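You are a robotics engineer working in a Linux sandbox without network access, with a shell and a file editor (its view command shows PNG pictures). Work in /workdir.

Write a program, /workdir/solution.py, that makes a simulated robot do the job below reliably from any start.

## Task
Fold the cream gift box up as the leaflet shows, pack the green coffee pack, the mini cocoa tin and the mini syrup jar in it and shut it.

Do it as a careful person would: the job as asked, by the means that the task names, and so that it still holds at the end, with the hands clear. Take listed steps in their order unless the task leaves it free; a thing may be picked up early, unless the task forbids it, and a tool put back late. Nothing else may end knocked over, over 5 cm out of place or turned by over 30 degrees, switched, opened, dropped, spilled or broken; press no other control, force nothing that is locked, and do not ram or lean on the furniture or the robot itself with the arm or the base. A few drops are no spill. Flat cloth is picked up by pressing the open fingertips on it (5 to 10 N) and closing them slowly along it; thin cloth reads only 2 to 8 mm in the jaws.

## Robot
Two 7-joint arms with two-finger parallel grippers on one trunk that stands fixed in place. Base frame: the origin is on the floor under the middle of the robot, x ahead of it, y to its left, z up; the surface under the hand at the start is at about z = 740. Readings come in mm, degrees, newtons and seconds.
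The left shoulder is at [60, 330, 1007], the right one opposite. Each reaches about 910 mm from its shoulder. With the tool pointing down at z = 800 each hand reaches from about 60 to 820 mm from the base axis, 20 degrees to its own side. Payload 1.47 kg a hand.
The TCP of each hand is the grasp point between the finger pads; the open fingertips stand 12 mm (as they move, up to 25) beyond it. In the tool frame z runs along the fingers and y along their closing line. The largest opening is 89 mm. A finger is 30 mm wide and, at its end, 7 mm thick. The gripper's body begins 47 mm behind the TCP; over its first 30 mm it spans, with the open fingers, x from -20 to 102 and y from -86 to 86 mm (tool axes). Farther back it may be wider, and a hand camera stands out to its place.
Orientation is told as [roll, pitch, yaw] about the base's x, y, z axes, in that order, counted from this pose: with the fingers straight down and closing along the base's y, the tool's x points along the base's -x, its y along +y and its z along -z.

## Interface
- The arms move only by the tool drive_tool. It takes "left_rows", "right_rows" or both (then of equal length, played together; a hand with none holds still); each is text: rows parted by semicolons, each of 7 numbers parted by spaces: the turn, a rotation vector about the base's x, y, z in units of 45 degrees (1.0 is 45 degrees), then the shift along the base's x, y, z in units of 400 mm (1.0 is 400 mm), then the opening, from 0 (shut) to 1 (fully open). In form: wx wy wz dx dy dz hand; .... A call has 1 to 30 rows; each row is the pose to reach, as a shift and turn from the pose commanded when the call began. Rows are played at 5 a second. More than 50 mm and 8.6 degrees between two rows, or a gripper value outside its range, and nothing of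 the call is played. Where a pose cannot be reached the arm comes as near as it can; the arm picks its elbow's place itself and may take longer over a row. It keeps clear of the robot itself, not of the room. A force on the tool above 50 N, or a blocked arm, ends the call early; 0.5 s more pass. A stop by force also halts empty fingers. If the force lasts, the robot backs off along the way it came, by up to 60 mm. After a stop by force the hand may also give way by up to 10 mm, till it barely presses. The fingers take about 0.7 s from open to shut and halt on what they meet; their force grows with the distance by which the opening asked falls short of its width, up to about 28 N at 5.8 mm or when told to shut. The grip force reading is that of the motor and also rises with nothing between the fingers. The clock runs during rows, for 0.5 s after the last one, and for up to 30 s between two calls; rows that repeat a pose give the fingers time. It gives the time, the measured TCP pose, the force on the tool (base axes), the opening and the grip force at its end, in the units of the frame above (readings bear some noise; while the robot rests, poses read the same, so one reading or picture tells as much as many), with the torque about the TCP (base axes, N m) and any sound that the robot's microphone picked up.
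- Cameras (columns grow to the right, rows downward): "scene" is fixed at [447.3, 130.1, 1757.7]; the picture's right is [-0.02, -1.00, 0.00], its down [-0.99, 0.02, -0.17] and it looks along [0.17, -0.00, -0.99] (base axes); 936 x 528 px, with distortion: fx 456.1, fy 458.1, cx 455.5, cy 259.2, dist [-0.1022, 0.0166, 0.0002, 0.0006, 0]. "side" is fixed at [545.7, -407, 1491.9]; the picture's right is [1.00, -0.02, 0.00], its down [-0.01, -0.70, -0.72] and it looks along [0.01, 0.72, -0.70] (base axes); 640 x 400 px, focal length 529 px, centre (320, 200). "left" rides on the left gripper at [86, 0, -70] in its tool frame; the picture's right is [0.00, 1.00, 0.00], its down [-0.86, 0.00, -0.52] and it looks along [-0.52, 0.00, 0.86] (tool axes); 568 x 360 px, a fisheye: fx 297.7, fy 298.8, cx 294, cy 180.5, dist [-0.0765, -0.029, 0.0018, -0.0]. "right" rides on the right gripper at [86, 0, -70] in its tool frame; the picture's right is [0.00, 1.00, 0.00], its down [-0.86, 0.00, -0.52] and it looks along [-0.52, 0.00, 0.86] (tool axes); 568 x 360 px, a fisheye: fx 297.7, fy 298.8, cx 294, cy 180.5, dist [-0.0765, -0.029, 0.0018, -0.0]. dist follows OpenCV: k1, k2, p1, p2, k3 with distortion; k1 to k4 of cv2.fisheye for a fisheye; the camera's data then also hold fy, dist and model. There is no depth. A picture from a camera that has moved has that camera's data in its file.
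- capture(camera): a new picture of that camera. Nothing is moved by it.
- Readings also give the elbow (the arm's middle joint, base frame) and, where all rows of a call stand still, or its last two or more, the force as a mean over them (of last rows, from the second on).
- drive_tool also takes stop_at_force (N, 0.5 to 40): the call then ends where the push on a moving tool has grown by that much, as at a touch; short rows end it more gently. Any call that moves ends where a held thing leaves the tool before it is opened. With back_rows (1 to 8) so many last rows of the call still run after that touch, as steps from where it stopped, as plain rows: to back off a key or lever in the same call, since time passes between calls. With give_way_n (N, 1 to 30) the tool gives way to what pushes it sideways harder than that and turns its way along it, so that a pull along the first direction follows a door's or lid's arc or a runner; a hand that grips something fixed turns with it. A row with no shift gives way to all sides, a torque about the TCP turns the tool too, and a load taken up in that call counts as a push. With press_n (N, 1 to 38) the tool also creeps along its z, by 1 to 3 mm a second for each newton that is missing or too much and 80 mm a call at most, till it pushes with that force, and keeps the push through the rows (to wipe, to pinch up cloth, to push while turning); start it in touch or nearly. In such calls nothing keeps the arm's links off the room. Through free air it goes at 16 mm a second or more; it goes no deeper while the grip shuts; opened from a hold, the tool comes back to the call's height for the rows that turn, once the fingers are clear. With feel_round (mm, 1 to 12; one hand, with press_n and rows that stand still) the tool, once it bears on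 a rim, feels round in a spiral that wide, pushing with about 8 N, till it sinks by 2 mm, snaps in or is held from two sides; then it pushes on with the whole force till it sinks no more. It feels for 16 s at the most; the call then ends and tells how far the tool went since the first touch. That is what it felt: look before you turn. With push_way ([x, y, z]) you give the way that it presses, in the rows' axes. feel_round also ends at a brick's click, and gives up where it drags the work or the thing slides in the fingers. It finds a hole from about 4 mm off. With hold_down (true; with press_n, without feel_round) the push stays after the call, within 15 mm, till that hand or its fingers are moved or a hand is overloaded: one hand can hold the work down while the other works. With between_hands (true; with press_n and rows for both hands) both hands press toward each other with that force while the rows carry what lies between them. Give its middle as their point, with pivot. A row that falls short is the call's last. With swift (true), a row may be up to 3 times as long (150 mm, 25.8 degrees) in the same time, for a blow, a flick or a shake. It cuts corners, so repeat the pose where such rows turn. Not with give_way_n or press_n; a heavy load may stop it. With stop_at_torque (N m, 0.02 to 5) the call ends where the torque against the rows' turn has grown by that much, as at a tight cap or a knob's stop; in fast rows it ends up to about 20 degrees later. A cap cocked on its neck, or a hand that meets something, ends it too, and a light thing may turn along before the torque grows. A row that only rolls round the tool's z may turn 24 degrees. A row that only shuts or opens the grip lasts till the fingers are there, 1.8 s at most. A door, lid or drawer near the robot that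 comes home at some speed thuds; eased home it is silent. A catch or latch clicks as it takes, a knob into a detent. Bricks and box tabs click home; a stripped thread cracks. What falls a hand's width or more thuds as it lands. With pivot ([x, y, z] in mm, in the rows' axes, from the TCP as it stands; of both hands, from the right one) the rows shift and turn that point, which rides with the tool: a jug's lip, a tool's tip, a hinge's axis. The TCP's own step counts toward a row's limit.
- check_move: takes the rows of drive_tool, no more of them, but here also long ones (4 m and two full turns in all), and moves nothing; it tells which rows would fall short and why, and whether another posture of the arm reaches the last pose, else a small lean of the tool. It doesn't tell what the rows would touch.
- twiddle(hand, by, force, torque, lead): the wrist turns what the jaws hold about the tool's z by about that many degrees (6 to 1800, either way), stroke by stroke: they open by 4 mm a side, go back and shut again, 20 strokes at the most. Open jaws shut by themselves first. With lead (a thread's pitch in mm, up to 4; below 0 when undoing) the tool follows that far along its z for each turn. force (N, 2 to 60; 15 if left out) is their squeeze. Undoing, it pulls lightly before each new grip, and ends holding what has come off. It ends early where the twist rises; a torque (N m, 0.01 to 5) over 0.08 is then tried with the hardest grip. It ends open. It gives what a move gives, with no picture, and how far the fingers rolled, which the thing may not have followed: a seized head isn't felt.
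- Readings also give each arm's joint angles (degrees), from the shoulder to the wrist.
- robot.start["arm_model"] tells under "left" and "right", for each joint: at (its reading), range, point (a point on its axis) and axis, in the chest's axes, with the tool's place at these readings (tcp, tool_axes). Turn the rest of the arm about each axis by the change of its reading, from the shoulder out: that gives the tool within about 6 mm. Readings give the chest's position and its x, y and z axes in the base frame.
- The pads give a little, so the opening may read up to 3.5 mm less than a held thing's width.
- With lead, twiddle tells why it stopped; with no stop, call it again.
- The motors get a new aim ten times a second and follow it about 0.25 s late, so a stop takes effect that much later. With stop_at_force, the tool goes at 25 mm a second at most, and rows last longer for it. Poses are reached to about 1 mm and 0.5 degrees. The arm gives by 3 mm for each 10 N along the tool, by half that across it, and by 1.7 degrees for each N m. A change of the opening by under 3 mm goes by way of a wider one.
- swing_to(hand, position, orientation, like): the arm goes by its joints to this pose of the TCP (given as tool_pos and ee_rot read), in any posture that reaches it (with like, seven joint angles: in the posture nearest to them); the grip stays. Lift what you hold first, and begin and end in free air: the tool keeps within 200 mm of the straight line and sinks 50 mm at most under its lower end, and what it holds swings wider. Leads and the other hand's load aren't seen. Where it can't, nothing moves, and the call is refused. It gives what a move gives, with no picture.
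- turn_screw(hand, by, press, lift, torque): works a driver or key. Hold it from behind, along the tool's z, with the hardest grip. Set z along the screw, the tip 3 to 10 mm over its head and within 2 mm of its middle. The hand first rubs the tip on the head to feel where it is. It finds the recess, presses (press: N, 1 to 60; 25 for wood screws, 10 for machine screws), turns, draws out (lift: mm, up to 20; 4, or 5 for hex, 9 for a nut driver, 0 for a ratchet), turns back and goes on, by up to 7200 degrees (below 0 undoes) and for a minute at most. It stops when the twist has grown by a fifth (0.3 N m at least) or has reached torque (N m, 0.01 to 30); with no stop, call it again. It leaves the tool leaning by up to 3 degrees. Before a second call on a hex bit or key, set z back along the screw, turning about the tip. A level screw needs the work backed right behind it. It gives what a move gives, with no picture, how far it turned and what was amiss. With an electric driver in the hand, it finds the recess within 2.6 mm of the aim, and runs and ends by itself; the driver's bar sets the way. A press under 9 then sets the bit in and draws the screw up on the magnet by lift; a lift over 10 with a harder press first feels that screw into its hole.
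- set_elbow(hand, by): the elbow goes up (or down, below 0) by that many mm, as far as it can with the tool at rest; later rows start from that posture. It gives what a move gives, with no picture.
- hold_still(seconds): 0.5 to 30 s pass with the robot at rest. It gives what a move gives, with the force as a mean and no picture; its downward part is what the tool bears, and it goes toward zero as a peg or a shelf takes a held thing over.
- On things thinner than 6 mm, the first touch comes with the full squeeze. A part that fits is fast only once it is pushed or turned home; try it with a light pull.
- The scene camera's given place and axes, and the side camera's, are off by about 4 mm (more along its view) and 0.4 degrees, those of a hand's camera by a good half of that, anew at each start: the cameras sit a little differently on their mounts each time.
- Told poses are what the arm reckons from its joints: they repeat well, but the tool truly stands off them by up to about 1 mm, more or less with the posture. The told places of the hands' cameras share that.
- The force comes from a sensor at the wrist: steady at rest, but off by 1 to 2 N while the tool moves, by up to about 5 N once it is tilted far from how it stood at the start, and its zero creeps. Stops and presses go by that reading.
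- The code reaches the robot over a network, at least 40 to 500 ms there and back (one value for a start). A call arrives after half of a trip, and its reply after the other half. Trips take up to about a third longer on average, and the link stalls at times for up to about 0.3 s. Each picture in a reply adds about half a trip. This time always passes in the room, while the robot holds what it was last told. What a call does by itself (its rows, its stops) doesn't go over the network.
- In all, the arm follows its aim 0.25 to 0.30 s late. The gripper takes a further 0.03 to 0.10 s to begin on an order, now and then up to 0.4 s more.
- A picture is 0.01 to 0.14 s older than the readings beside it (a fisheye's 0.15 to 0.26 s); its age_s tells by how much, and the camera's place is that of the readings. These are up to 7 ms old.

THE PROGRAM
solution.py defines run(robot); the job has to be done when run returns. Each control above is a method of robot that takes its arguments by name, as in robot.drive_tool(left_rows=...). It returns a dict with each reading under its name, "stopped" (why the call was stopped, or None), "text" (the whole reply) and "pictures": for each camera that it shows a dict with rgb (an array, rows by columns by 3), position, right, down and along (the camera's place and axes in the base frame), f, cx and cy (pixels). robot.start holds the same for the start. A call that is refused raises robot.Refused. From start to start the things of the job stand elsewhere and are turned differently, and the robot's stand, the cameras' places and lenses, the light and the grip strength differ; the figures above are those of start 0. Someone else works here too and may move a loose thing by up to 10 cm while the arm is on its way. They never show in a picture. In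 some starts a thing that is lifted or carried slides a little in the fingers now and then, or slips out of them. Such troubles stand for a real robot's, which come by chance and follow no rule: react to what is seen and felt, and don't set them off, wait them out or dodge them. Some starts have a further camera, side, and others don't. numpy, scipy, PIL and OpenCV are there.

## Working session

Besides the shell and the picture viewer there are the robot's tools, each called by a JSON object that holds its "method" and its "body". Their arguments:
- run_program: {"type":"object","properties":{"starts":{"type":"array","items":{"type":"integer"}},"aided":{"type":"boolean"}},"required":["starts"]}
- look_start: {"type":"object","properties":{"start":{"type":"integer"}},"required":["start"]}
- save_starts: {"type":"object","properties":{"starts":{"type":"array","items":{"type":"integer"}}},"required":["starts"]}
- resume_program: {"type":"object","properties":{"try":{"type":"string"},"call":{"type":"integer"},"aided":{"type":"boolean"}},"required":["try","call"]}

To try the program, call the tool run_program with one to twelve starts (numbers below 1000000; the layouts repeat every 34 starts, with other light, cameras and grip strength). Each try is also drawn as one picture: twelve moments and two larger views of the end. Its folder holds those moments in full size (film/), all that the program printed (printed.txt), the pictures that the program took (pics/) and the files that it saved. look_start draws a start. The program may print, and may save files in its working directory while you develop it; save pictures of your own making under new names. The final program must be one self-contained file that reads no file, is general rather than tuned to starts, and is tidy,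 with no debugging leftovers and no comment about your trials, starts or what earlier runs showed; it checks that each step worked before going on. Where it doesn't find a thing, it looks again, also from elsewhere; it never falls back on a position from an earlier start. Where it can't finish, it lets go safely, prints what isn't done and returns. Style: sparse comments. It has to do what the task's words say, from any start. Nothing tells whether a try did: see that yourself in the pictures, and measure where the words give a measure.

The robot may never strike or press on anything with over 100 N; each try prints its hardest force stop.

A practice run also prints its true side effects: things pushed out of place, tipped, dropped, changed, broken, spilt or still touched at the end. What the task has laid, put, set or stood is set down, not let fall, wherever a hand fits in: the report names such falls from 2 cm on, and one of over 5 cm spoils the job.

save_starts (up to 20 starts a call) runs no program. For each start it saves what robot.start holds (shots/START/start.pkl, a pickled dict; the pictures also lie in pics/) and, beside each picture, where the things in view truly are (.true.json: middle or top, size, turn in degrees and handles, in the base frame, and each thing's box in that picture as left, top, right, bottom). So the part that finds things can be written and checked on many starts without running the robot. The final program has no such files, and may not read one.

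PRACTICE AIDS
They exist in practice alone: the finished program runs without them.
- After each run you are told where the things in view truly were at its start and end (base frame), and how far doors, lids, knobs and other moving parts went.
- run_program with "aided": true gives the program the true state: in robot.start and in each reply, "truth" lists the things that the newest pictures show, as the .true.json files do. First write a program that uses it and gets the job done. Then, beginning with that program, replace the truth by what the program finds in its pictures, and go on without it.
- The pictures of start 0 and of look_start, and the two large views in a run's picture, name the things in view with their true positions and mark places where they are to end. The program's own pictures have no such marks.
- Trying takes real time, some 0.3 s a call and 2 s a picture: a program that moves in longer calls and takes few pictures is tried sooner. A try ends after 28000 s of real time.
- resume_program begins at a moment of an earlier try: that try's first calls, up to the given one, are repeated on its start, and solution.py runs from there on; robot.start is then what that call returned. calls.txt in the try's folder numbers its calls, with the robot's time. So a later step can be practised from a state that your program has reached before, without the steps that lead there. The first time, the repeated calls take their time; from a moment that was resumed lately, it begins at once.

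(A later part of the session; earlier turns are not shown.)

```bash
cd /workdir && cat dev/core.py dev/folding.py
```

```text
import functools
import heapq
import itertools
import re

import cv2
import numpy as np
from scipy import ndimage, optimize
from scipy.spatial.transform import Rotation

X, Y, Z = np.eye(3)
DOWN = np.diag([-1., 1., -1.])
HANDS = ('left', 'right')
SIDE = {'left': 1, 'right': -1}
HAND = {1: 'left', -1: 'right'}
OTHER = {'left': 'right', 'right': 'left'}
TABLE = 740.
SPAN = 88.7
AMPLE = 24.
CARRY, HOVER = 68., 100.
MAST = np.array([-105., 0.])


class Trouble(Exception):
    pass


def unit(v):
    v = np.asarray(v, float)
    return v / np.linalg.norm(v)


def rot(axis, deg):
    return Rotation.from_rotvec(unit(axis) * np.radians(deg)).as_matrix()


def rotvec(R):
    return Rotation.from_matrix(R).as_rotvec()


def wrap(deg):
    return (deg + 180) % 360 - 180


def sin(deg):
    return np.sin(np.radians(deg))


def cos(deg):
    return np.cos(np.radians(deg))


def tool(fingers, camera):
    """Tool orientation from the way the fingers point and the side the camera is on."""
    z = unit(fingers)
    x = unit(camera - z * (camera @ z))
    return np.stack([x, np.cross(z, x), z], 1)


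def tip(gap, x=0., y=0.):
    """A point level with the fingertips, in the tool frame."""
    return np.array([x, y, np.interp(gap / SPAN, [0, .25, .5, .75, 1], [23.7, 24.6, 23.3, 19, 11.7])])


class Frame:
    def __init__(self, o, R):
        self.o, self.R = np.asarray(o, float), R

    @staticmethod
    def flat(x, y, yaw):
        return Frame([x, y, TABLE], rot(Z, yaw))

    @property
    def yaw(self):
        return np.degrees(np.arctan2(self.R[1, 0], self.R[0, 0]))

    def out(self, p):
        return self.o + np.asarray(p, float) @ self.R.T

    def into(self, p):
        return (np.asarray(p, float) - self.o) @ self.R

    def sub(self, p, R=np.eye(3)):
        return Frame(self.out(p), self.R @ R)

    def at(self, p, R, gap, point=None):
        """The pose (TCP, orientation, gap) that puts a point of the tool, by default its tip, at p."""
        R = self.R @ R
        return self.out(p) - R @ (tip(gap) if point is None else point), R, gap


WORLD = Frame(np.zeros(3), np.eye(3))


def shifted(pose, by, gap=None):
    return pose[0] + by, pose[1], pose[2] if gap is None else gap


def backed(pose, mm, gap=None):
    return shifted(pose, -mm * pose[1][:, 2], gap)


def raised(pose, height):
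    return shifted(pose, Z * max(0, TABLE + height - pose[0][2]))


def turned(pose, point, axis, deg):
    R = rot(axis, deg)
    return point + R @ (pose[0] - point), R @ pose[1], pose[2]


def between(a, b, k):
    turn = Rotation.from_rotvec(rotvec(b[1] @ a[1].T) * k).as_matrix()
    return a[0] + (b[0] - a[0]) * k, turn @ a[1], a[2] + (b[2] - a[2]) * k


def rows_needed(a, b, step, turn):
    return int(max(np.linalg.norm(b[0] - a[0]) / step, np.degrees(np.linalg.norm(rotvec(b[1] @ a[1].T))) / turn,
                   abs(b[2] - a[2]) / max(step, 4), 1e-3) - 1e-6) + 1


def dense(path, step, turn):
    out = []
    for a, b in zip(path, path[1:]):
        n = rows_needed(a, b, step, turn)
        out += [between(a, b, (k + 1) / n) for k in range(n)]
    return out


class Arm:
    RADII = np.array([56, 56, 58, 56, 52, 54, 50, 30, 46, 56, 54, 50, 50, 28, 24, 24, 24.])
    LINKS = 11
    HAND = np.array([[0, 0, -150], [-5, 0, -90], [86, 0, -70], [0, 40, -50], [0, -40, -50], [0, 0, 2.]])

    def __init__(self, model, chest, side):
        self.side = side
        self.axes = np.array([unit(a) for a in model['axis']])
        self.points = np.array(model['point']) + chest
        self.zero = np.array(model['at'])
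        self.tcp = np.array(model['tcp']) + chest
        self.R = Rotation.from_matrix(np.array(model['tool_axes']).T).as_matrix()
        self.low, self.high = np.array(model['range']).T
        self.low[3] += 15  # The elbow is never quite straight.
        self.K = np.array([np.cross(np.eye(3), a) for a in self.axes])
        self.KK = self.K @ self.K

    def fk(self, q):
        d = (q - self.zero)[:, None, None]
        R, t, P, A = np.eye(3), np.zeros(3), [], []
        for a, p, Q in zip(self.axes, self.points, np.eye(3) + sin(d) * self.K + (1 - cos(d)) * self.KK):
            P.append(R @ p + t)
            A.append(R @ a)
            R = R @ Q
            t = P[-1] - R @ p
        return R @ self.tcp + t, R @ self.R, np.array(P), np.array(A)

    def ik(self, q, p, R, tries=12):
        """Least joint motion from q, as the rows are played. Gives the joints, the miss and the free direction."""
        for _ in range(tries):
            t, Q, P, A = self.fk(q)
            D = R @ Q.T
            e = np.r_[(p - t) / 300, D[2, 1] - D[1, 2], D[0, 2] - D[2, 0], D[1, 0] - D[0, 1]] * [1, 1, 1, .5, .5, .5]
            J = np.vstack([np.cross(A, t - P).T / 300, A.T])
            if np.abs(e).max() < 2e-3:
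                break
            d = J.T @ np.linalg.solve(J @ J.T + 1e-4 * np.eye(6), e)
            q = q + np.degrees(d * min(1, .3 / np.abs(d).max()))
        return q, np.abs(e).max() * 300, J

    def postures(self, p, R):
        """Postures that reach a pose: elbow up, then swung round to either side."""
        sign = np.sign(self.axes[0, 2])
        w = p - R[:, 2] * 247 - self.points[0]
        q = np.array([sign * np.degrees(np.arctan2(w[1], w[0])), 20, 0, 100, 0, 60, 0])
        for pose in dense([(*self.fk(q)[:2], 0), (p, R, 0)], 60, 20):
            q, miss, J = self.ik(q, *pose[:2])
        found = [q]
        for way in (1, -1):
            q, last = found[0], way * np.array([1., 0, -1, 0, 0, 0, 0])
            for k in range(10):
                free = np.linalg.svd(self.ik(q, p, R)[2])[2][-1]
                last = free * np.sign(free @ last)
                q = self.ik(q + 14 * last, p, R)[0]
                found += [q] * (k % 2)
        return [wrap(q) for q in found] if miss < 2 else []

    def spheres(self, q):
        """The links as spheres; the housings of elbow and wrist stand out to the arm's own side."""
        t, R, P, A = self.fk(q)
        upper, fore = P[3] - P[1], A[4] * ((P[3] - P[5]) @ A[4])
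        elbow, wrist = self.side * A[3], self.side * A[5]
        return np.array([P[1] + .35 * upper + 20 * elbow, P[1] + .7 * upper, P[3], P[3] + 68 * elbow,
                         P[5] + fore + 50 * elbow, P[5] + .75 * fore + 10 * elbow, P[5] + .48 * fore,
                         P[5] + .22 * fore + 70 * wrist, P[5] + 58 * wrist, P[5], t - 235 * R[:, 2],
                         *(t + self.HAND @ R.T)])


class Plan:
    """A way to the start of a path: rows out, perhaps a swing of the joints, and rows back."""

    def __init__(self, least, cost, path, first, out, swing=None, back=()):
        self.least, self.path, self.first = least, path, first
        self.score = min(least, 40) - cost - .3 * max(abs(first[2]) - 45, 0)
        self.out, self.swing, self.back, self.number = out, swing, back, 0


class Rig:
    def __init__(self, robot):
        self.robot, self.reply = robot, robot.start
        chest = np.array(robot.start['chest position'])
        self.arm = {h: Arm(robot.start['arm_model'][h], chest, SIDE[h]) for h in HANDS}
        self.cmd = {h: (*self.pose(h), min(self.gap(h), SPAN)) for h in HANDS}
        self.wall, self.leaflet, self.solids, self.others = np.inf, None, [], None
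        self.held, self.clicks = {}, 0

    def pose(self, h):
        R = Rotation.from_euler('xyz', self.reply[h + '_ee_rot'], degrees=True).as_matrix() @ DOWN
        return np.array(self.reply[h + '_tool_pos'], float), R

    def point(self, h, point):
        p, R = self.pose(h)
        return p + R @ point

    def gap(self, h):
        return self.reply[h + '_finger_gap']

    def force(self, h):
        return np.array(self.reply[h + '_force'], float)

    def joints(self, h):
        return np.array(self.reply[h + '_joint angles'], float)

    def astray(self, h):
        """How much farther a hand is from its commanded pose than its load accounts for."""
        (p, R), (aim, aimed, _) = self.pose(h), self.cmd[h]
        return np.linalg.norm(p - aim) + 100 * np.linalg.norm(rotvec(R @ aimed.T)) - np.linalg.norm(self.force(h))

    def resync(self, h, gap):
        self.cmd[h] = (*self.pose(h), gap)

    def go(self, h, *path, step=45., turn=8., touch=None):
        """Moves a hand through poses. A push that grows by touch (N) is an error."""
        rows = dense([self.cmd[h], *path], step, turn)
        for i in range(0, len(rows), 30):
            part = rows[i:i + 30]
            self.guard(h, part)
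            self.reply = self.robot.drive_tool(**{h + '_rows': self.text(h, part)}, **({'stop_at_force': touch} if touch else {}))
            stopped = self.reply['stopped'] or ''
            self.clicks += 'click' in str(self.reply.get('heard'))
            moved = np.linalg.norm(part[-1][0] - self.cmd[h][0]) > 5
            self.cmd[h] = part[-1]
            if moved and self.astray(h) > 20:
                stopped = stopped or 'the %s hand fell short' % h
            if stopped or moved and self.astray(h) > 4:
                note(self, 'resync %.1f' % self.astray(h), h)
                self.resync(h, min(self.gap(h), SPAN) if stopped and h not in self.held else part[-1][2])
            if OTHER[h] + ' hand' in stopped:
                self.resync(OTHER[h], self.cmd[OTHER[h]][2])
            for hand, (what, least) in list(self.held.items()):
                if self.gap(hand) < least:
                    del self.held[hand]
                    raise Trouble('the %s slipped out of the fingers' % what)
            if 'left the tool' in stopped:
                # Card that gives way in the jaws reads like a lost load.
                done = i + int((re.findall(r'row (\d+)', stopped) or [len(part)])[0])
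                return self.go(h, *rows[max(done - 2, 0):], step=step, turn=turn, touch=touch)
            if stopped:
                raise Trouble('a move was stopped: ' + stopped)

    def guard(self, h, rows):
        q, arm = self.joints(h), self.arm[h]
        limit = max(self.wall, (arm.spheres(q)[:, 1] + arm.RADII).max()) + 4
        for pose in rows:
            q = arm.ik(q, *pose[:2])[0]
            if (arm.spheres(q)[:, 1] + arm.RADII).max() > limit:
                raise Trouble('the %s arm would meet the wall' % h)

    def text(self, h, rows):
        p0, R0, _ = self.cmd[h]
        return ';'.join(' '.join('%.5f' % v for v in (*np.degrees(rotvec(R @ R0.T)) / 45, *(p - p0) / 400,
                                                      np.clip(gap / SPAN, 0, 1))) for p, R, gap in rows)

    def perform(self, h, *legs):
        """Enters and plays legs (hand, poses, step, action afterwards) in which the other hand has a part too."""
        self.enter(h, [pose for leg in legs if leg[0] == h for pose in leg[1]])
        for hand, poses, step, *after in legs:
            self.go(hand, *poses, step=step, turn=6)
            for action in after:
                action()

    def move(self, h, by, **options):
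        return self.go(h, shifted(self.cmd[h], by), **options)

    def grip(self, h, gap):
        self.cmd[h] = shifted(self.cmd[h], 0, gap)
        self.go(h, self.cmd[h])
        return self.gap(h)

    def take(self, h, what, least, most):
        """Shuts the fingers on something whose thickness lies between these bounds."""
        gap = self.grip(h, 0)
        if gap > most:
            self.grip(h, min(gap + 10, SPAN))
            gap = self.grip(h, 0)
        note(self, 'take ' + what, h)
        self.held[h] = what, min(gap, least)
        if not least < gap < most:
            raise Trouble('the %s is not in the fingers: they read %.1f mm' % (what, gap))

    def holder(self, what):
        return next((h for h, held in self.held.items() if held[0] == what), None)

    def release(self, h, gap, far):
        self.held.pop(h, None)
        self.grip(h, gap)
        self.go(h, backed(self.cmd[h], far), step=25)

    def bear(self, h, force, rest=0.):
        """Gives way, or pushes on, until the hand bears down with this force and has no sideways load."""
        for _ in range(9):
            f = self.force(h) - rest
            step = np.clip([f[0] / 2.2, f[1] / 2.2, (f[2] - force) / 2.6], -5, 5)
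            # A stretched arm is soft, and counts as blocked once it lags far behind its aim.
            lag = np.linalg.norm(self.cmd[h][0] + step - self.pose(h)[0])
            if abs(f[2] - force) < 3.5 and np.hypot(*f[:2]) < 2.5 or lag > 32:
                break
            self.move(h, step, step=2.5)
        note(self, 'bears lag %.0f' % np.linalg.norm(self.cmd[h][0] - self.pose(h)[0]), h)

    def feel(self, h, way, force, far, step):
        """Steps along a direction until the push, read at rest, has grown by force."""
        rest = self.force(h)
        for _ in range(int(far / step) + 1):
            self.move(h, way * step)
            push = (rest - self.force(h)) @ way
            if push >= force:
                return push
        return None

    def press(self, h, force):
        """Bears down on what lies just under the hand."""
        rest = self.force(h)
        if self.feel(h, -Z, 3, 12, 2.) is None:
            raise Trouble('nothing to press on')
        self.bear(h, force, rest)

    def from_leaflet(self, points):
        x, y, z = np.moveaxis(self.leaflet.into(points), -1, 0)
        return np.maximum.reduce([.48 * z - .88 * x, z - 270, np.abs(y) - 215])

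    def room(self, h, q, transit=False, alone=False):
        """The least clearance (mm) of a posture from joint limits, the room and the other arm; in transit, the work too."""
        arm = self.arm[h]
        c, r, n = arm.spheres(q), arm.RADII, arm.LINKS
        play = np.minimum(q - arm.low, arm.high - q)
        # Near a joint's limit the arm swings its elbow of its own accord.
        gaps = [3 * play, self.wall - c[:, 1] - r - 3 * max(11 - play.min(), 0), c[:n, 2] - r[:n] - TABLE,
                np.linalg.norm(c[:, :2] - MAST, axis=1) - r - 35]
        if not alone:
            gaps.append(np.linalg.norm(c[:, None] - self.others[:, None], axis=3) - r[:, None] - r - 20)
            gaps[-1][:, n:, n:] += 35 if transit else 60
        if self.leaflet:
            gaps.append(self.from_leaflet(c) - r)
        if transit:
            gaps.append(c[:, 2] - r - TABLE - 25)
            for frame, low, high in self.solids:
                p = frame.into(c)
                gaps.append(np.linalg.norm(p - np.clip(p, low, high), axis=1) - r + 10)
        return min(g.min() for g in gaps)

    def rehearse(self, h, q, path, transit=False, floor=-499, alone=False):
        """The least clearance along a path of poses played from a posture, and the posture at its end."""
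        least = np.inf
        for pose in dense(path, 45, 15):
            q, miss, _ = self.arm[h].ik(q, *pose[:2])
            # Near a singular shoulder or wrist there is no telling which way the arm turns.
            regular = 3 * np.hypot(q[[1, 5]], (np.abs(q[[2, 4]]) - 90) / 2).min() - 30
            least = min(least, max(regular, 2), self.room(h, q, transit, alone) if miss < 2 else -500)
< truncated lines 379-419 >
...w, 180)], [raised(now, 270)], [raised(backed(now, 70), 220)], [raised(now, 180), self.high(h, now)],
                    [raised(now, 90), nearer, self.high(h, now)],
                    *[[raised(now, 90), turned(raised(now, 180), now[0], Z, angle)] for angle in (-40, 40)]):
            a, q = leave(way[0])
            b, q = self.rehearse(h, q, way, True)
            exits.append((min(a, b), q, way))
        for way in ([raised(path[0], 180)], [raised(path[0], 270)], [self.high(h, path[0]), raised(path[0], 180)]):
            for end in self.arm[h].postures(*way[0][:2]):
                floor = best().score + 5
                b, first = self.rehearse(h, end, way[:1] + way, True, floor)
                if b > floor:
                    c, first = self.rehearse(h, first, way[-1:] + path[:1], False, floor)
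                    b = min(b, c, course(first, floor) if c > floor else c)
                for a, q, out in exits:
                    cost = 5 + .06 * np.abs(end - q)[:6].max() + len(way) + len(out)
                    if min(a, b, 40) - cost > best().score:
                        swung = min(self.room(h, q + k * (end - q), True) for k in np.linspace(.1, .9, 9))
                        plans.append(Plan(min(a, b, swung), cost, path, first, out, (way[0], end), way[1:] + path[:1]))
        return best()

    def mind(self, h, plan=None):
        """Notes the room that an arm takes up: as it stands, or all along the path of a plan."""
        arm, postures = self.arm[h], [plan.first if plan else self.joints(h)]
        for pose in dense(plan.path if plan else [], 45, 15):
            postures.append(arm.ik(postures[-1], *pose[:2])[0])
        self.others = np.array([arm.spheres(q) for q in postures])

    def choose(self, h, paths, beside=None, enough=AMPLE, later=()):
        """The plan for whichever path suits the arm best; the first with enough room will do."""
        self.mind(OTHER[h], beside)
        plans = []
        for number, path in enumerate(paths):
            plans.append(self.plan(h, path, later))
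            plans[-1].number = number
            if plans[-1].least > enough:
                break
        return max(plans, key=lambda plan: plan.score)

    def follow(self, h, plan):
        note(self, 'plan %d least %.0f%s' % (plan.number, plan.least, ' swing' * bool(plan.swing)), h)
        if plan.least < 0:
            raise Trouble('the %s arm has no room for its next move' % h)
        self.go(h, *plan.out)
        if plan.swing:
            self.swing(h, *plan.swing)
            self.go(h, *plan.back)
        return plan

    def enter(self, h, *paths, **options):
        """Brings the hand to the first pose of one of these paths. The other one makes way if it is idle."""
        plan = self.choose(h, paths, **options)
        if plan.least < 12 and OTHER[h] not in self.held and 'beside' not in options:
            self.park(OTHER[h])
            plan = self.choose(h, paths, **options)
        return self.follow(h, plan)

    def park(self, *hands):
        """Takes hands out of the way, as far as there is room; one may have to wait for the other."""
        for h in hands * len(hands):
            place = [330, min(300, self.wall - 190) if h == 'left' else -380, TABLE + 260]
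            if np.linalg.norm(self.cmd[h][0] - place) > 50:
                plan = self.choose(h, [[WORLD.at(place, tool(-Z, camera), 40)] for camera in (-Y, X, Y)])
                if plan.least > 1:
                    self.follow(h, plan)

    def swing(self, h, pose, q):
        angles = Rotation.from_matrix(pose[1] @ DOWN.T).as_euler('xyz', degrees=True)
        self.reply = self.robot.swing_to(hand=h, position=pose[0].tolist(), orientation=angles.tolist(), like=q.tolist())
        self.cmd[h] = (pose[0], pose[1], self.cmd[h][2])
        if self.reply['stopped']:
            self.resync(h, self.cmd[h][2])
            raise Trouble('a swing was stopped: ' + self.reply['stopped'])


def stand_off(R, normal):
    """How far the shut fingers stand out from their tip's middle along a direction."""
    return max(normal @ R @ p for x in (-1, 1) for y in (-1, 1) for p in ([15 * x, 6 * y, 0], [8 * x, 13 * y, -10]))


def hold_front(site, h):
    """Sees to it that this hand holds the front wall upright, and gives its pose."""
    rig = site.rig
    if not rig.holder('front wall'):
        bring_home(site)
    if rig.holder('front wall') != h:
        box, side = site.box, SIDE[h]
        astride = front_grip(box, 60 * side, side, 24, lean=7)
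        rig.enter(h, [backed(astride, 70), astride], later=[tipped(box, astride, 32), leaned(box, astride, 58), astride])
        rig.go(h, astride, step=25, touch=15)
        rig.take(h, 'front wall', 1.2, 5)
        rig.release(OTHER[h], 24, 90)
    return rig.cmd[h]


def raise_back(site):
    """Creases the back wall's hinge by tipping the base up, then bends that wall well past upright."""
    grip = hold_front(site, 'right')
    rig, box = site.rig, site.box

    def push(angle, r, below=0):
        return box.at([HALF_DEPTH + r * cos(angle), 40, r * sin(angle) - below], rot(X, -35) @ tool(-Z, X), 0, tip(0, -15))

    def pushes(*steps):
        return [push(*step) for step in steps]

    pin = pin_path(box, 73, 50, rot(Y, 22) @ rot(X, -28) @ tool(-Z, X))
    rig.perform('left', ('left', pin, 25, lambda: rig.press('left', 30)),
                ('right', [tipped(box, grip, a) for a in (*range(10, 91, 10), 80, 70, 60, 50, 40)], 18, lambda: note(rig, 'tipped', 'right')),
                ('left', [pin[-1], shifted(pin[-1], 6 * Z)], 8),
                ('left', [backed(pin[-1], 65), push(50, 240)], 40),
                ('right', [tipped(box, grip, a) for a in (30, 20, 10, 0)], 18),
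                ('left', pushes((38, 220), (35, 208, 20), *[(a, 196, 22) for a in (40, 50, 60, 70)]), 20),
                ('right', [leaned(box, grip, 70)], 20),
                ('left', pushes((80, 196, 22), (90, 196, 30)), 20),
                ('right', [leaned(box, grip, 45)], 20),
                ('left', pushes((98, 150), (105, 115), (115, 110)), 20),
                ('left', pushes((125, 110), (135, 110), (143, 110), (148, 110)), 8, lambda: note(rig, 'pushed', 'left')),
                ('left', pushes((130, 110), (115, 110), (100, 110), (85, 110), (80, 150), (75, 196), (75, 230)), 20),
                ('right', [grip], 20))
    site.loose.add('lid')
    site.confirm('back', 68, 52)
    shift = home_of(site).o - box.o
    if np.linalg.norm(shift) > 25:
        rig.park('left')
        rig.move('right', shift, step=15)
        site.place(Frame(box.o + shift, box.R))


def ear_sweep(box, side, end, wall_angle):
    """The shut fingertips push an ear of the front (end -1) or back (end 1) wall round its hinge."""
    hinge = np.array([end * HALF_DEPTH, side * EAR_HINGE, CARD / 2])
    up = np.array([end * cos(wall_angle), 0, sin(wall_angle)])
    inward = np.array([-end * sin(wall_angle), 0, cos(wall_angle)])
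    path = []
    for a in (*range(-20, 141, 20), 155):
        along, normal = cos(a) * side * Y + sin(a) * inward, cos(a) * inward - sin(a) * side * Y
        toward = np.interp(a, [60, 140], [0, 20]) * (end > 0)
        R = leaning(side, rot(Z, .7 * side * toward) @ (-side * Y), 45, toward)
        u, v, w = hinge + 20 * up + 30 * along - (stand_off(R, normal) + CARD / 2) * normal
        path.append(box.at([u, v, max(w, lowest(R, 0) + 4)], R, 0))
    return path


def fold_side(site, side):
    """Turns both ears of one side in, then tips the base to get under the side wall and raises that."""
    h, other = HAND[side], HAND[-side]
    grip = hold_front(site, other)
    site.locate()
    rig, box = site.rig, site.box

    def at(u, v, w, lean=45, point=None):
        return box.at([u, side * v, w], leaning(side, -side * Y, lean), 0, point)

    def under(v, w, lean=45):
        return at(-22, v, w, lean, tip(0, 15))

    rear, front = ear_sweep(box, side, 1, site.angles['back']), ear_sweep(box, side, -1, 90)
    rise = [under(HALF_WIDTH + r * cos(a), r * sin(a), lean)
            for a, r, lean in ((22, 97, 45), (34, 96, 45), (47, 96, 42), (60, 97, 36), (74, 97, 30), (88, 97, 25))]
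    rig.perform(h, (h, [at(95, 175, 65), *rear], 14, lambda: note(rig, 'rear', h)),
                (h, [*rear[-2:3:-1], at(0, 160, 40), at(-75, 160, 40)], 25),
                (h, front, 14, lambda: note(rig, 'front', h)),
                (h, [*front[-2:3:-1], at(-25, 170, 45), under(220, 55), under(218, 26)], 25),
                (other, [tipped(box, grip, 16), tipped(box, grip, 32)], 18),
                (h, [under(190, 26)], 15),
                (other, [leaned(box, grip, 58)], 10),
                (h, rise, 14, lambda: note(rig, 'risen', h)),
                (h, [*rise[-2:1:-1], under(185, 70, 40), under(185, 110, 35)], 25),
                (other, [grip], 20))
    site.shape({h + ' front ear': 83, h + ' back ear': 76})
    site.confirm(h + ' wall', 36, 18)


def draw_down(site, h, floor, rest, forward=0.):
    """Moves a pinch down, free of sideways load, until the fingertips are this low or the push is high."""
    rig, R = site.rig, site.box.R
    for _ in range(14):
        f = R.T @ (rig.force(h) - rest)
        if rig.point(h, tip(0))[2] < TABLE + floor or f[2] > 41:
            break
        rig.move(h, R @ [f[0] / 5 - forward, np.clip(f[1] / 2, -2, 2), -5 if f[2] < 22 else -2.5], step=3)
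    rig.bear(h, 5, rest)


def take_ears(site):
    """The right hand pinches both ears of its side and draws the back one down, which sets its wall upright."""
    hold_front(site, 'left')
    rig = site.rig

    def at(u, w, gap, v=EAR_HINGE):
        return site.box.at([u, -v, w], leaning(-1, -X, 0, 9), gap)

    for attempt in range(3):
        site.locate()
        rig.enter('right', [at(7, 80, 30, 96), at(7, 26, 30), at(0, 0, 0)])
        rig.go('right', at(7, 27, 30, 96), step=20, touch=15)
        rest = rig.force('right')
        rig.go('right', at(7, 27, 10), step=4)
        rig.take('right', 'pair of ears', 1.5, 6.5)
        draw_down(site, 'right', max(8, 28 - .75 * (90 - site.angles['back'])), rest, 1)
        note(rig, 'ears', 'right')
        front, ears = (site.box.into(rig.point(h, tip(0))) for h in HANDS)
        site.place(site.box.sub([front[0] + HALF_DEPTH, ears[1] + EAR_HINGE, 0]))
        if site.gauge('back', 86) > 80:
            rig.release('left', 24, 90)
            return site.confirm('front', 90, 80)
        rig.release('right', 30, 70)
        site.gauge('back', 68)
        site.gauge('left wall', 30)
    raise Trouble('the back wall could not be drawn upright')


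def roll_over(site, side):
    """Stands a side wall up, rolls its inner wall over the ears and presses the tabs into their slots."""
    rig, box, h = site.rig, site.box, HAND[side]

    def at(v, w, gap, lean=0, point=None, u=-4, yaw=0):
        return box.at([u, side * v, w], leaning(side, rot(Z, side * yaw) @ -X, lean, 8), gap, point)

    def heel(v, w, lean, yaw):
        return at(v, w, 0, lean, tip(0, 15 * sin(yaw), -side * 14 * cos(yaw)) - 10 * Z, -12, yaw)

    def inner(v, w, lean, gap, u=-12, yaw=0):
        return at(v, w, gap, lean, tip(gap, 0, -side * (gap / 2 + 3)), u, yaw)

    def approach(yaw):
        if h + ' rim' in site.angles:
            return [heel(150, 28, 20, yaw), heel(125, 45, 15, .6 * yaw), inner(100, 62, 8, 20), inner(80, 60, 0, 36)]
        rise = [heel(HALF_WIDTH + r * cos(a), r * sin(a), lean, yaw * min(1, 1.4 - a / 100)) for a, r, lean in
                ((14, 130, 20), (18, 102, 24), (30, 98, 30), (45, 96, 34), (60, 96, 32), (75, 96, 28), (88, 96, 25))]
        return rise + [inner(90 - r * sin(a) + 5 * cos(a), 54 + r * cos(a), lean, gap, yaw=yaw * max(60 - a, 0) / 140)
                       for a, r, lean, gap in ((20, 38, 20, 10), (40, 35, 15, 20), (60, 31, 10, 28), (80, 28, 5, 36))]

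    down = [inner(63, 54, 0, 36), *[inner(63, w, 0, 36, -4) for w in (42, 30, 18)]]
    clicks = rig.clicks
    for attempt in range(3):
        path = rig.enter(h, *[approach(yaw) + down for yaw in (70, 0, 90)], later=[at(89, 100, 0)]).path
        rig.go(h, *path[:-8], step=14)
        rig.go(h, *path[-8:], step=8)
        note(rig, 'down', h)
        site.shape({h + ' ' + part: angle for part, angle in LOCKED.items()})
        rest = rig.force(h)
        rig.go(h, *[at(EAR_HINGE - .25 * (gap - 10), 18, gap) for gap in (28, 28, 20, 20, 14, 14, 10, 10)], step=4)
        if rig.grip(h, 6.3) < 11.5:
            note(rig, 'squeezed', h)
            draw_down(site, h, 13, rest)
        note(rig, 'drawn', h)
        rig.grip(h, 16)
        rig.go(h, at(89, 16, 30), at(89, 66, 30), step=15)
        rig.grip(h, 0)
        note(rig, 'let go', h)
        rest = rig.force(h)
        rig.go(h, at(89, 60, 0), step=10)
        if rig.feel(h, -Z, 3, 8, 2):
            rig.bear(h, 20 if rig.clicks > clicks else 28, rest)
        note(rig, 'rim at %.1f' % (rig.point(h, tip(0))[2] - TABLE), h)
        rig.go(h, at(89, 64, 0), at(89, 100, 0), step=15)
        if rig.clicks > clicks:
            return site.locked.add(h)
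    raise Trouble('the tabs of the %s wall did not click home' % h)


def side_grip(box, side, gap=0.):
    return box.at([-12, side * EAR_HINGE, 38], leaning(side, -X, 0, 16), gap)


def hold_side(site, side, later=()):
    rig, h = site.rig, HAND[side]
    astride = side_grip(site.box, side, 28)
    rig.enter(h, [backed(astride, 50), astride, *later])
    rig.go(h, astride, step=25, touch=15)
    rig.take(h, 'side wall', 8, 11.5)
    rig.move(h, -3 * Z)


def set_straight(site, free=()):
    """Finds the box. If it has been moved from its place, a hand slides it back by a side wall."""
    rig, home = site.rig, site.home
    site.locate(free)
    turn = wrap(home.yaw - site.box.yaw)
    if site.angles.get('lid', 0) > 15 or np.linalg.norm(site.box.o - home.o) < 25 and abs(turn) < 8:
        return
    rig.park(*HANDS)
    site.locate(HANDS)
    frames = [site.box] + route(site, home, turn)[0]
    slides = {side: [shifted(side_grip(frame, side), -2 * Z) for frame in frames] for side in HAND}
    side = max(HAND, key=lambda side: rig.choose(HAND[side], [[backed(slides[side][0], 50)] + slides[side]]).score)
    hold_side(site, side, slides[side])
    rig.go(HAND[side], *slides[side], step=12, turn=4)
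    site.place(home)
    rig.release(HAND[side], 24, 60)
    rig.park(HAND[side])
    site.locate(HANDS)


def lock_left(site):
    if 'left' not in site.locked:
        take_ears(site)
        roll_over(site, 1)


def lock_right(site):
    rig = site.rig
    if 'right' not in site.locked:
        site.locate()
        hold_side(site, 1)
        if rig.holder('pair of ears'):
            rig.release('right', 30, 90)
        site.loose.discard('front')
        site.shape({'front': 84, 'back': 85})
        site.locate()
        roll_over(site, -1)
        rig.release('left', 28, 70)
    site.home = Frame.flat(*site.box.o[:2], 0)
    rig.park('right')
```

```bash
cd /workdir && cat dev/site.py dev/main.py; sed -n 375,422p dev/core.py
```

```text
FLAT = card_shape({})
LOCKED = {'front ear': 90, 'back ear': 90, 'wall': 90, 'rim': 88, 'inner wall': 92}


class Site:
    """What is known of the table and the things on it."""

    def __init__(self, rig):
        self.rig, self.items = rig, goods()
        self.mounts = {camera: np.zeros(6) for camera in ('scene', 'left')}
        self.box, self.home, self.faces, self.edges = None, None, FLAT, None
        self.angles, self.loose, self.locked = {}, set(), set()

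    def look(self, camera):
        return View(self.rig.robot.capture(camera=camera)['pictures'][camera], self.mounts[camera])

    def look_from(self, point, sides, height=250):
        """A picture by the left hand of a point on the table, from the first of these sides that suits the arm."""
        above = np.array([min(point[0], 700), point[1], TABLE + height])
        paths = [[WORLD.at(above + .3 * height * side, tool(-Z, side), SPAN)] for side in sides]
        plan = self.rig.enter('left', *paths)
        return self.look('left'), plan.number

    def read_room(self, view):
        chart = Chart(view)
        self.edges = chart.edges()
        self.rig.wall = self.edges[2] - 2
        if self.box:
            self.rig.leaflet = chart.leaflet(*self.edges)

    def search(self, view, yaws):
        chart = Chart(view)
        front, right, left = self.edges
        near = self.box.o[:2] if self.box else np.array([front + 170, right + 240])
        return fit([view], self.faces, chart.search(self.faces, near, yaws, chart.within(front - 30, right - 30, left, 450)))

    def survey(self):
        """Finds the table, the leaflet and the blank, and learns the cameras' errors from the blank's outline."""
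        rig = self.rig
        self.read_room(View(rig.reply['pictures']['scene'], self.mounts['scene']))
        rig.wall -= 10
        rig.park('right')
        for attempt in range(4):
            for mount in self.mounts.values():
                mount[:] = 0
            scene = self.look('scene')
            self.box, share = self.search(scene, range(0, 360, 5))
            self.read_room(scene)
            rig.wall -= 10
            if share < .4:
                rig.park('left')
                continue
            self.spot_items(scene)
            sides, views = [-X, -Y, X, Y], []
            for _ in range(2):
                view, k = self.look_from(self.box.out([50, 0, 0]), sides)
                views.append(view)
                sides = [sides[k - 2], sides[k - 1], sides[k - 3]] if len(sides) == 4 else sides
            box, share = fit(views, FLAT, self.box, 24)
            box, share = fit(views + [scene], FLAT, box, 24, calibrate=True)
            shares = [fit([view], FLAT, box, 3)[1] for view in views + [scene]]
            note(rig, 'survey %s %s %s' % (np.array(shares) * 100, self.mounts['scene'], self.mounts['left']))
            if min(shares) > .3:
                self.box = box
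                self.shape({})
                self.read_room(scene)
                for view in [scene] + views:
                    self.spot_items(view)
                return
        raise Trouble('the flat box was not found')

    def spot_items(self, view):
        for item in self.items:
            if not item.packed:
                self.spot(item, view)

    def spot(self, item, view):
        """Looks for an item on the table in one picture, and notes its place if it is there."""
        high, low = Chart(view, item.size[2] - 4), Chart(view)
        near = high.spot(item, high.within(*self.edges, 520) & ~high.shadow(self.faces, self.box))
        if near is None:
            return False
        yaws = [0] if item.round else range(0, 180, 10)
        frame = low.search(item.faces, near, yaws, np.linalg.norm(low.POINTS - near, axis=2) < 25)
        frame, share = fit([view], item.faces, frame, 6)
        note(self.rig, 'spot %s %s %.0f %.2f' % (item.name, frame.o[:2], frame.yaw, share))
        # A faint outline will do where a picture from elsewhere has shown the item in the same place.
        agreed = any(np.linalg.norm(place - frame.o) < 6 < np.linalg.norm(eye - view.told.o) for eye, place in item.sightings)
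        item.sightings.append((view.told.o, frame.o))
        if share < (.1 if agreed else .4):
            return False
        item.frame = frame
        return True

    def spot_inside(self, item, view):
        """Looks for an item that was dropped in a picture from above the box."""
        chart = Chart(view)
        mouth = [(np.array([(x, y, 54) for x, y in mirrored([(-50, 84), (50, 84)])], float), True)]
        card = chart.cover(mouth, self.box)
        for other in self.items:
            if other.packed:
                card &= ~chart.shadow(other.faces, other.frame, 1)
        image = chart.tint(item, card) if item.dropped and card.sum() > 500 else None
        if image is None:
            return False
        floor = self.from_box(np.dstack([chart.POINTS, np.zeros(card.shape)])) < -15
        item.frame = chart.search(item.faces, self.box.o[:2], [0] if item.round else range(0, 180, 5), floor, image)
        note(self.rig, 'in box %s %s %.0f' % (item.name, self.box.into(item.frame.o), item.frame.yaw))
        return True

    def find(self, item):
        """Finds an item, looking from several places if need be."""
        if self.spot(item, self.look('scene')):
            return
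        front, _, left = self.edges
        places = [self.box.out([80, y, 0]) for y in (30, 130)] * item.dropped + [item.frame.o] * bool(item.frame)
        for place in places + [np.array([front + x, left - 170]) for x in (100, 250, 380)]:
            view, _ = self.look_from(place, [-X, -Y, X])
            if self.spot(item, view) or self.spot_inside(item, view) or self.spot(item, self.look('scene')):
                return
        raise Trouble('the %s was not found' % item.name)

    def shape(self, angles):
        self.angles.update(angles)
        self.faces = card_shape(self.angles, self.loose)
        self.place(self.box)

    def gauge(self, name, usual):
        """Measures the angle of a crease. Where it is hidden, it is taken to be the usual one."""
        views, angles = [self.look('scene'), self.look('left')], np.arange(0, usual + 21, 3)
        shapes = [card_shape({**self.angles, name: angle}, [name]) for angle in angles]
        scores = np.array([met(views, [(face, not firm) for face, firm in faces], self.box) for faces in shapes])
        best = np.where(np.abs(angles - usual) > 15, (scores - 8) / 1.3, scores).argmax()
        peak = np.maximum(scores - .7 * scores[best], 0) * (np.abs(angles - angles[best]) < 7)
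        self.shape({name: peak @ angles / peak.sum() if scores[best] > 1.4 * np.median(scores) + 8 else usual})
        note(self.rig, 'gauge %s %.0f (%d/%d)' % (name, self.angles[name], scores[best], np.median(scores)))
        return self.angles[name]

    def confirm(self, name, usual, least):
        if self.gauge(name, usual) < least:
            raise Trouble('the crease of the %s is not bent enough' % name)

    def outline(self):
        """Points round the panels of the box, in its own frame, with the front wall upright."""
        return np.concatenate([ring(face, 30)[0] for face, _ in card_shape({**self.angles, 'front': 90})[::2]])

    def place(self, box):
        corners = np.concatenate([face for face, _ in self.faces])
        parts = corners[corners[:, 2] < 75], corners[corners[:, 2] > 75]
        self.box, self.rig.solids = box, [(box, part.min(0), part.max(0)) for part in parts if len(part)]

    def locate(self, free=()):
        """Finds the box again, and tells by how much (mm) it has moved. Free hands may be moved for a better view."""
        for attempt in range(3):
            scene = self.look('scene')
            views = [scene, self.look('left')]
            box, share = fit(views, self.faces, self.box, 8)
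            other, other_share = fit(views, self.faces, self.search(scene, self.box.yaw + np.arange(-60, 61, 5))[0], 8)
            if other_share > share + .08:
                box, share = other, other_share
            note(self.rig, 'locate %s %.1f share %.2f/%.2f' % (box.o[:2], box.yaw, share, other_share))
            if share > .3 or not free:
                break
            if 'right' in free:
                self.rig.park('right')
            if 'left' in free:
                self.look_from(self.box.o, [rot(Z, 120 * attempt + a) @ Y for a in (45, 90, 0)], 300)
        if share < .15:
            if free:
                raise Trouble('the box was lost from sight')
            return 0.
        moved = np.linalg.norm(box.o - self.box.o) + 2 * abs(wrap(box.yaw - self.box.yaw))
        self.place(box)
        return moved

    def from_box(self, points):
        """How far points are outside the walls of the box, seen from above."""
        return (np.abs(self.box.into(points)[..., :2]) - [HALF_DEPTH + 4, HALF_WIDTH + 2]).max(-1)

    def hand_room(self, poses):
        """How far the hand, with the space between its fingers, stays from the edges of the box at these poses."""
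        points, least = self.box.out(np.concatenate([ring(face, 6)[0] for face, _ in self.faces])), np.inf
        for p, R, gap in poses:
            x, y, z = ((points - p) @ R).T
            back = tip(gap)[2] - z
            wide = gap / 2 + np.interp(back, [10, 11, 40, 55, 70], [7, 13, 13, 22, 52])
            deep = np.where(back < 58, np.abs(x) - 15, np.abs(x - 40) - 70)
            least = min(least, np.maximum.reduce([np.abs(y) - wide, deep, -back]).min())
        return least

    def clearance(self, points, ignored=None):
        """How far points at the table's height are from the wall, the robot, the leaflet and the items."""
        gaps = [self.rig.wall - points[..., 1], points[..., 0] - 190]
        gaps += [self.rig.from_leaflet(points)] if self.rig.leaflet else []
        gaps += [np.linalg.norm((points - item.frame.o)[..., :2], axis=-1) - item.radius
                 for item in self.items if item.frame and not item.packed and item is not ignored]
        return np.min(gaps, 0)


def steps_for(site):
    return [('find the box', site.survey),
            ('raise the front wall', lambda: raise_front(site)),
            ('raise the back wall', lambda: raise_back(site)),
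            ('turn in the left ears', lambda: fold_side(site, 1)),
            ('turn in the right ears', lambda: fold_side(site, -1)),
            ('lock the left wall', lambda: lock_left(site)),
            ('lock the right wall', lambda: lock_right(site)),
            *[('pack the ' + item.name, lambda item=item: pack(site, item)) for item in site.items],
            ('bend the tuck flap', lambda: bend_tuck(site)),
            ('fold the right wing', lambda: fold_wing(site, -1)),
            ('fold the left wing', lambda: fold_wing(site, 1)),
            ('shut the lid', lambda: shut_lid(site))]


def stand_back(site):
    """Sets down any load, lets go and takes both hands away."""
    rig = site.rig
    for h in HANDS:
        try:
            if h in rig.held and rig.gap(h) > 20:
                rig.feel(h, -Z, 2, 90, 3)
            if h in rig.held:
                rig.release(h, min(rig.gap(h) + 18, SPAN), 70)
            elif rig.cmd[h][0][2] < TABLE + 150:
                rig.go(h, backed(rig.cmd[h], 70), step=15)
        except (Trouble, rig.robot.Refused) as trouble:
            print('While letting go:', trouble)
    try:
        rig.park(*HANDS)
    except (Trouble, rig.robot.Refused) as trouble:
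        print('While moving away:', trouble)


def work(site):
    steps = steps_for(site)
    for number, (name, step) in enumerate(steps):
        for attempt in range(4):
            try:
                note(site.rig, '== ' + name)
                step()
                break
            except Exception as trouble:
                print('Trouble in the step "%s": %s' % (name, trouble))
                stand_back(site)
        else:
            print('Not done:', ', '.join(name for name, _ in steps[number:]))
            return
    stand_back(site)
    print('The box is folded, packed and shut.')


def run(robot):
    work(Site(Rig(robot)))
            q, miss, _ = self.arm[h].ik(q, *pose[:2])
            # Near a singular shoulder or wrist there is no telling which way the arm turns.
            regular = 3 * np.hypot(q[[1, 5]], (np.abs(q[[2, 4]]) - 90) / 2).min() - 30
            least = min(least, max(regular, 2), self.room(h, q, transit, alone) if miss < 2 else -500)
            if least < floor:
                break
        return least, q

    def high(self, h, pose):
        """A pose of the same orientation above everything on the table, on the hand's own side."""
        wrist = pose[0] - 200 * pose[1][:, 2]
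        wrist[0] = np.clip(wrist[0], 280, 430)
        wrist[1] = np.clip(wrist[1], 170, min(330, self.wall - 190)) if h == 'left' else np.clip(wrist[1], -380, -170)
        p = wrist + 200 * pose[1][:, 2]
        p[2] = max(p[2], TABLE + 260)
        return p, pose[1], pose[2]

    def plan(self, h, path, later):
        """The best way to the first pose of a path, for the sake of the whole path and of later poses."""
        now, plans = self.cmd[h], []

        def best():
            return max(plans, key=lambda plan: plan.score)

        def leave(pose):
            """A hand that stands in a tight place is free to go, if that makes it no tighter."""
            least, q = self.rehearse(h, self.joints(h), [now, now, pose])
            return (max(least, 30) if least > tight - 3 else least), q

        def course(q, floor=-499):
            least, q = self.rehearse(h, q, path, False, floor)
            return min(least, self.rehearse(h, q, [path[-1], *later], False, floor, True)[0])

        tight = self.rehearse(h, self.joints(h), [now, now])[0]
        for cost, clear in enumerate((110, 180, 260)):
            over = [raised(now, clear), raised(path[0], clear)]
            a, q = leave(over[0])
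            b, q = self.rehearse(h, q, over, True)
            c, q = self.rehearse(h, q, over[1:] + path[:1])
            plans.append(Plan(min(a, b, c, course(q)), 2 * cost, path, q, over + path[:1]))
            if best().score > AMPLE:
                return best()
        exits = []
        nearer = shifted(raised(now, 150), 60 * unit((self.arm[h].points[0] - now[0]) * [1, 1, 0]))
        for way in ([raised(now, 180)], [raised(now, 270)], [raised(backed(now, 70), 220)], [raised(now, 180), self.high(h, now)],
                    [raised(now, 90), nearer, self.high(h, now)],
                    *[[raised(now, 90), turned(raised(now, 180), now[0], Z, angle)] for angle in (-40, 40)]):
            a, q = leave(way[0])
```

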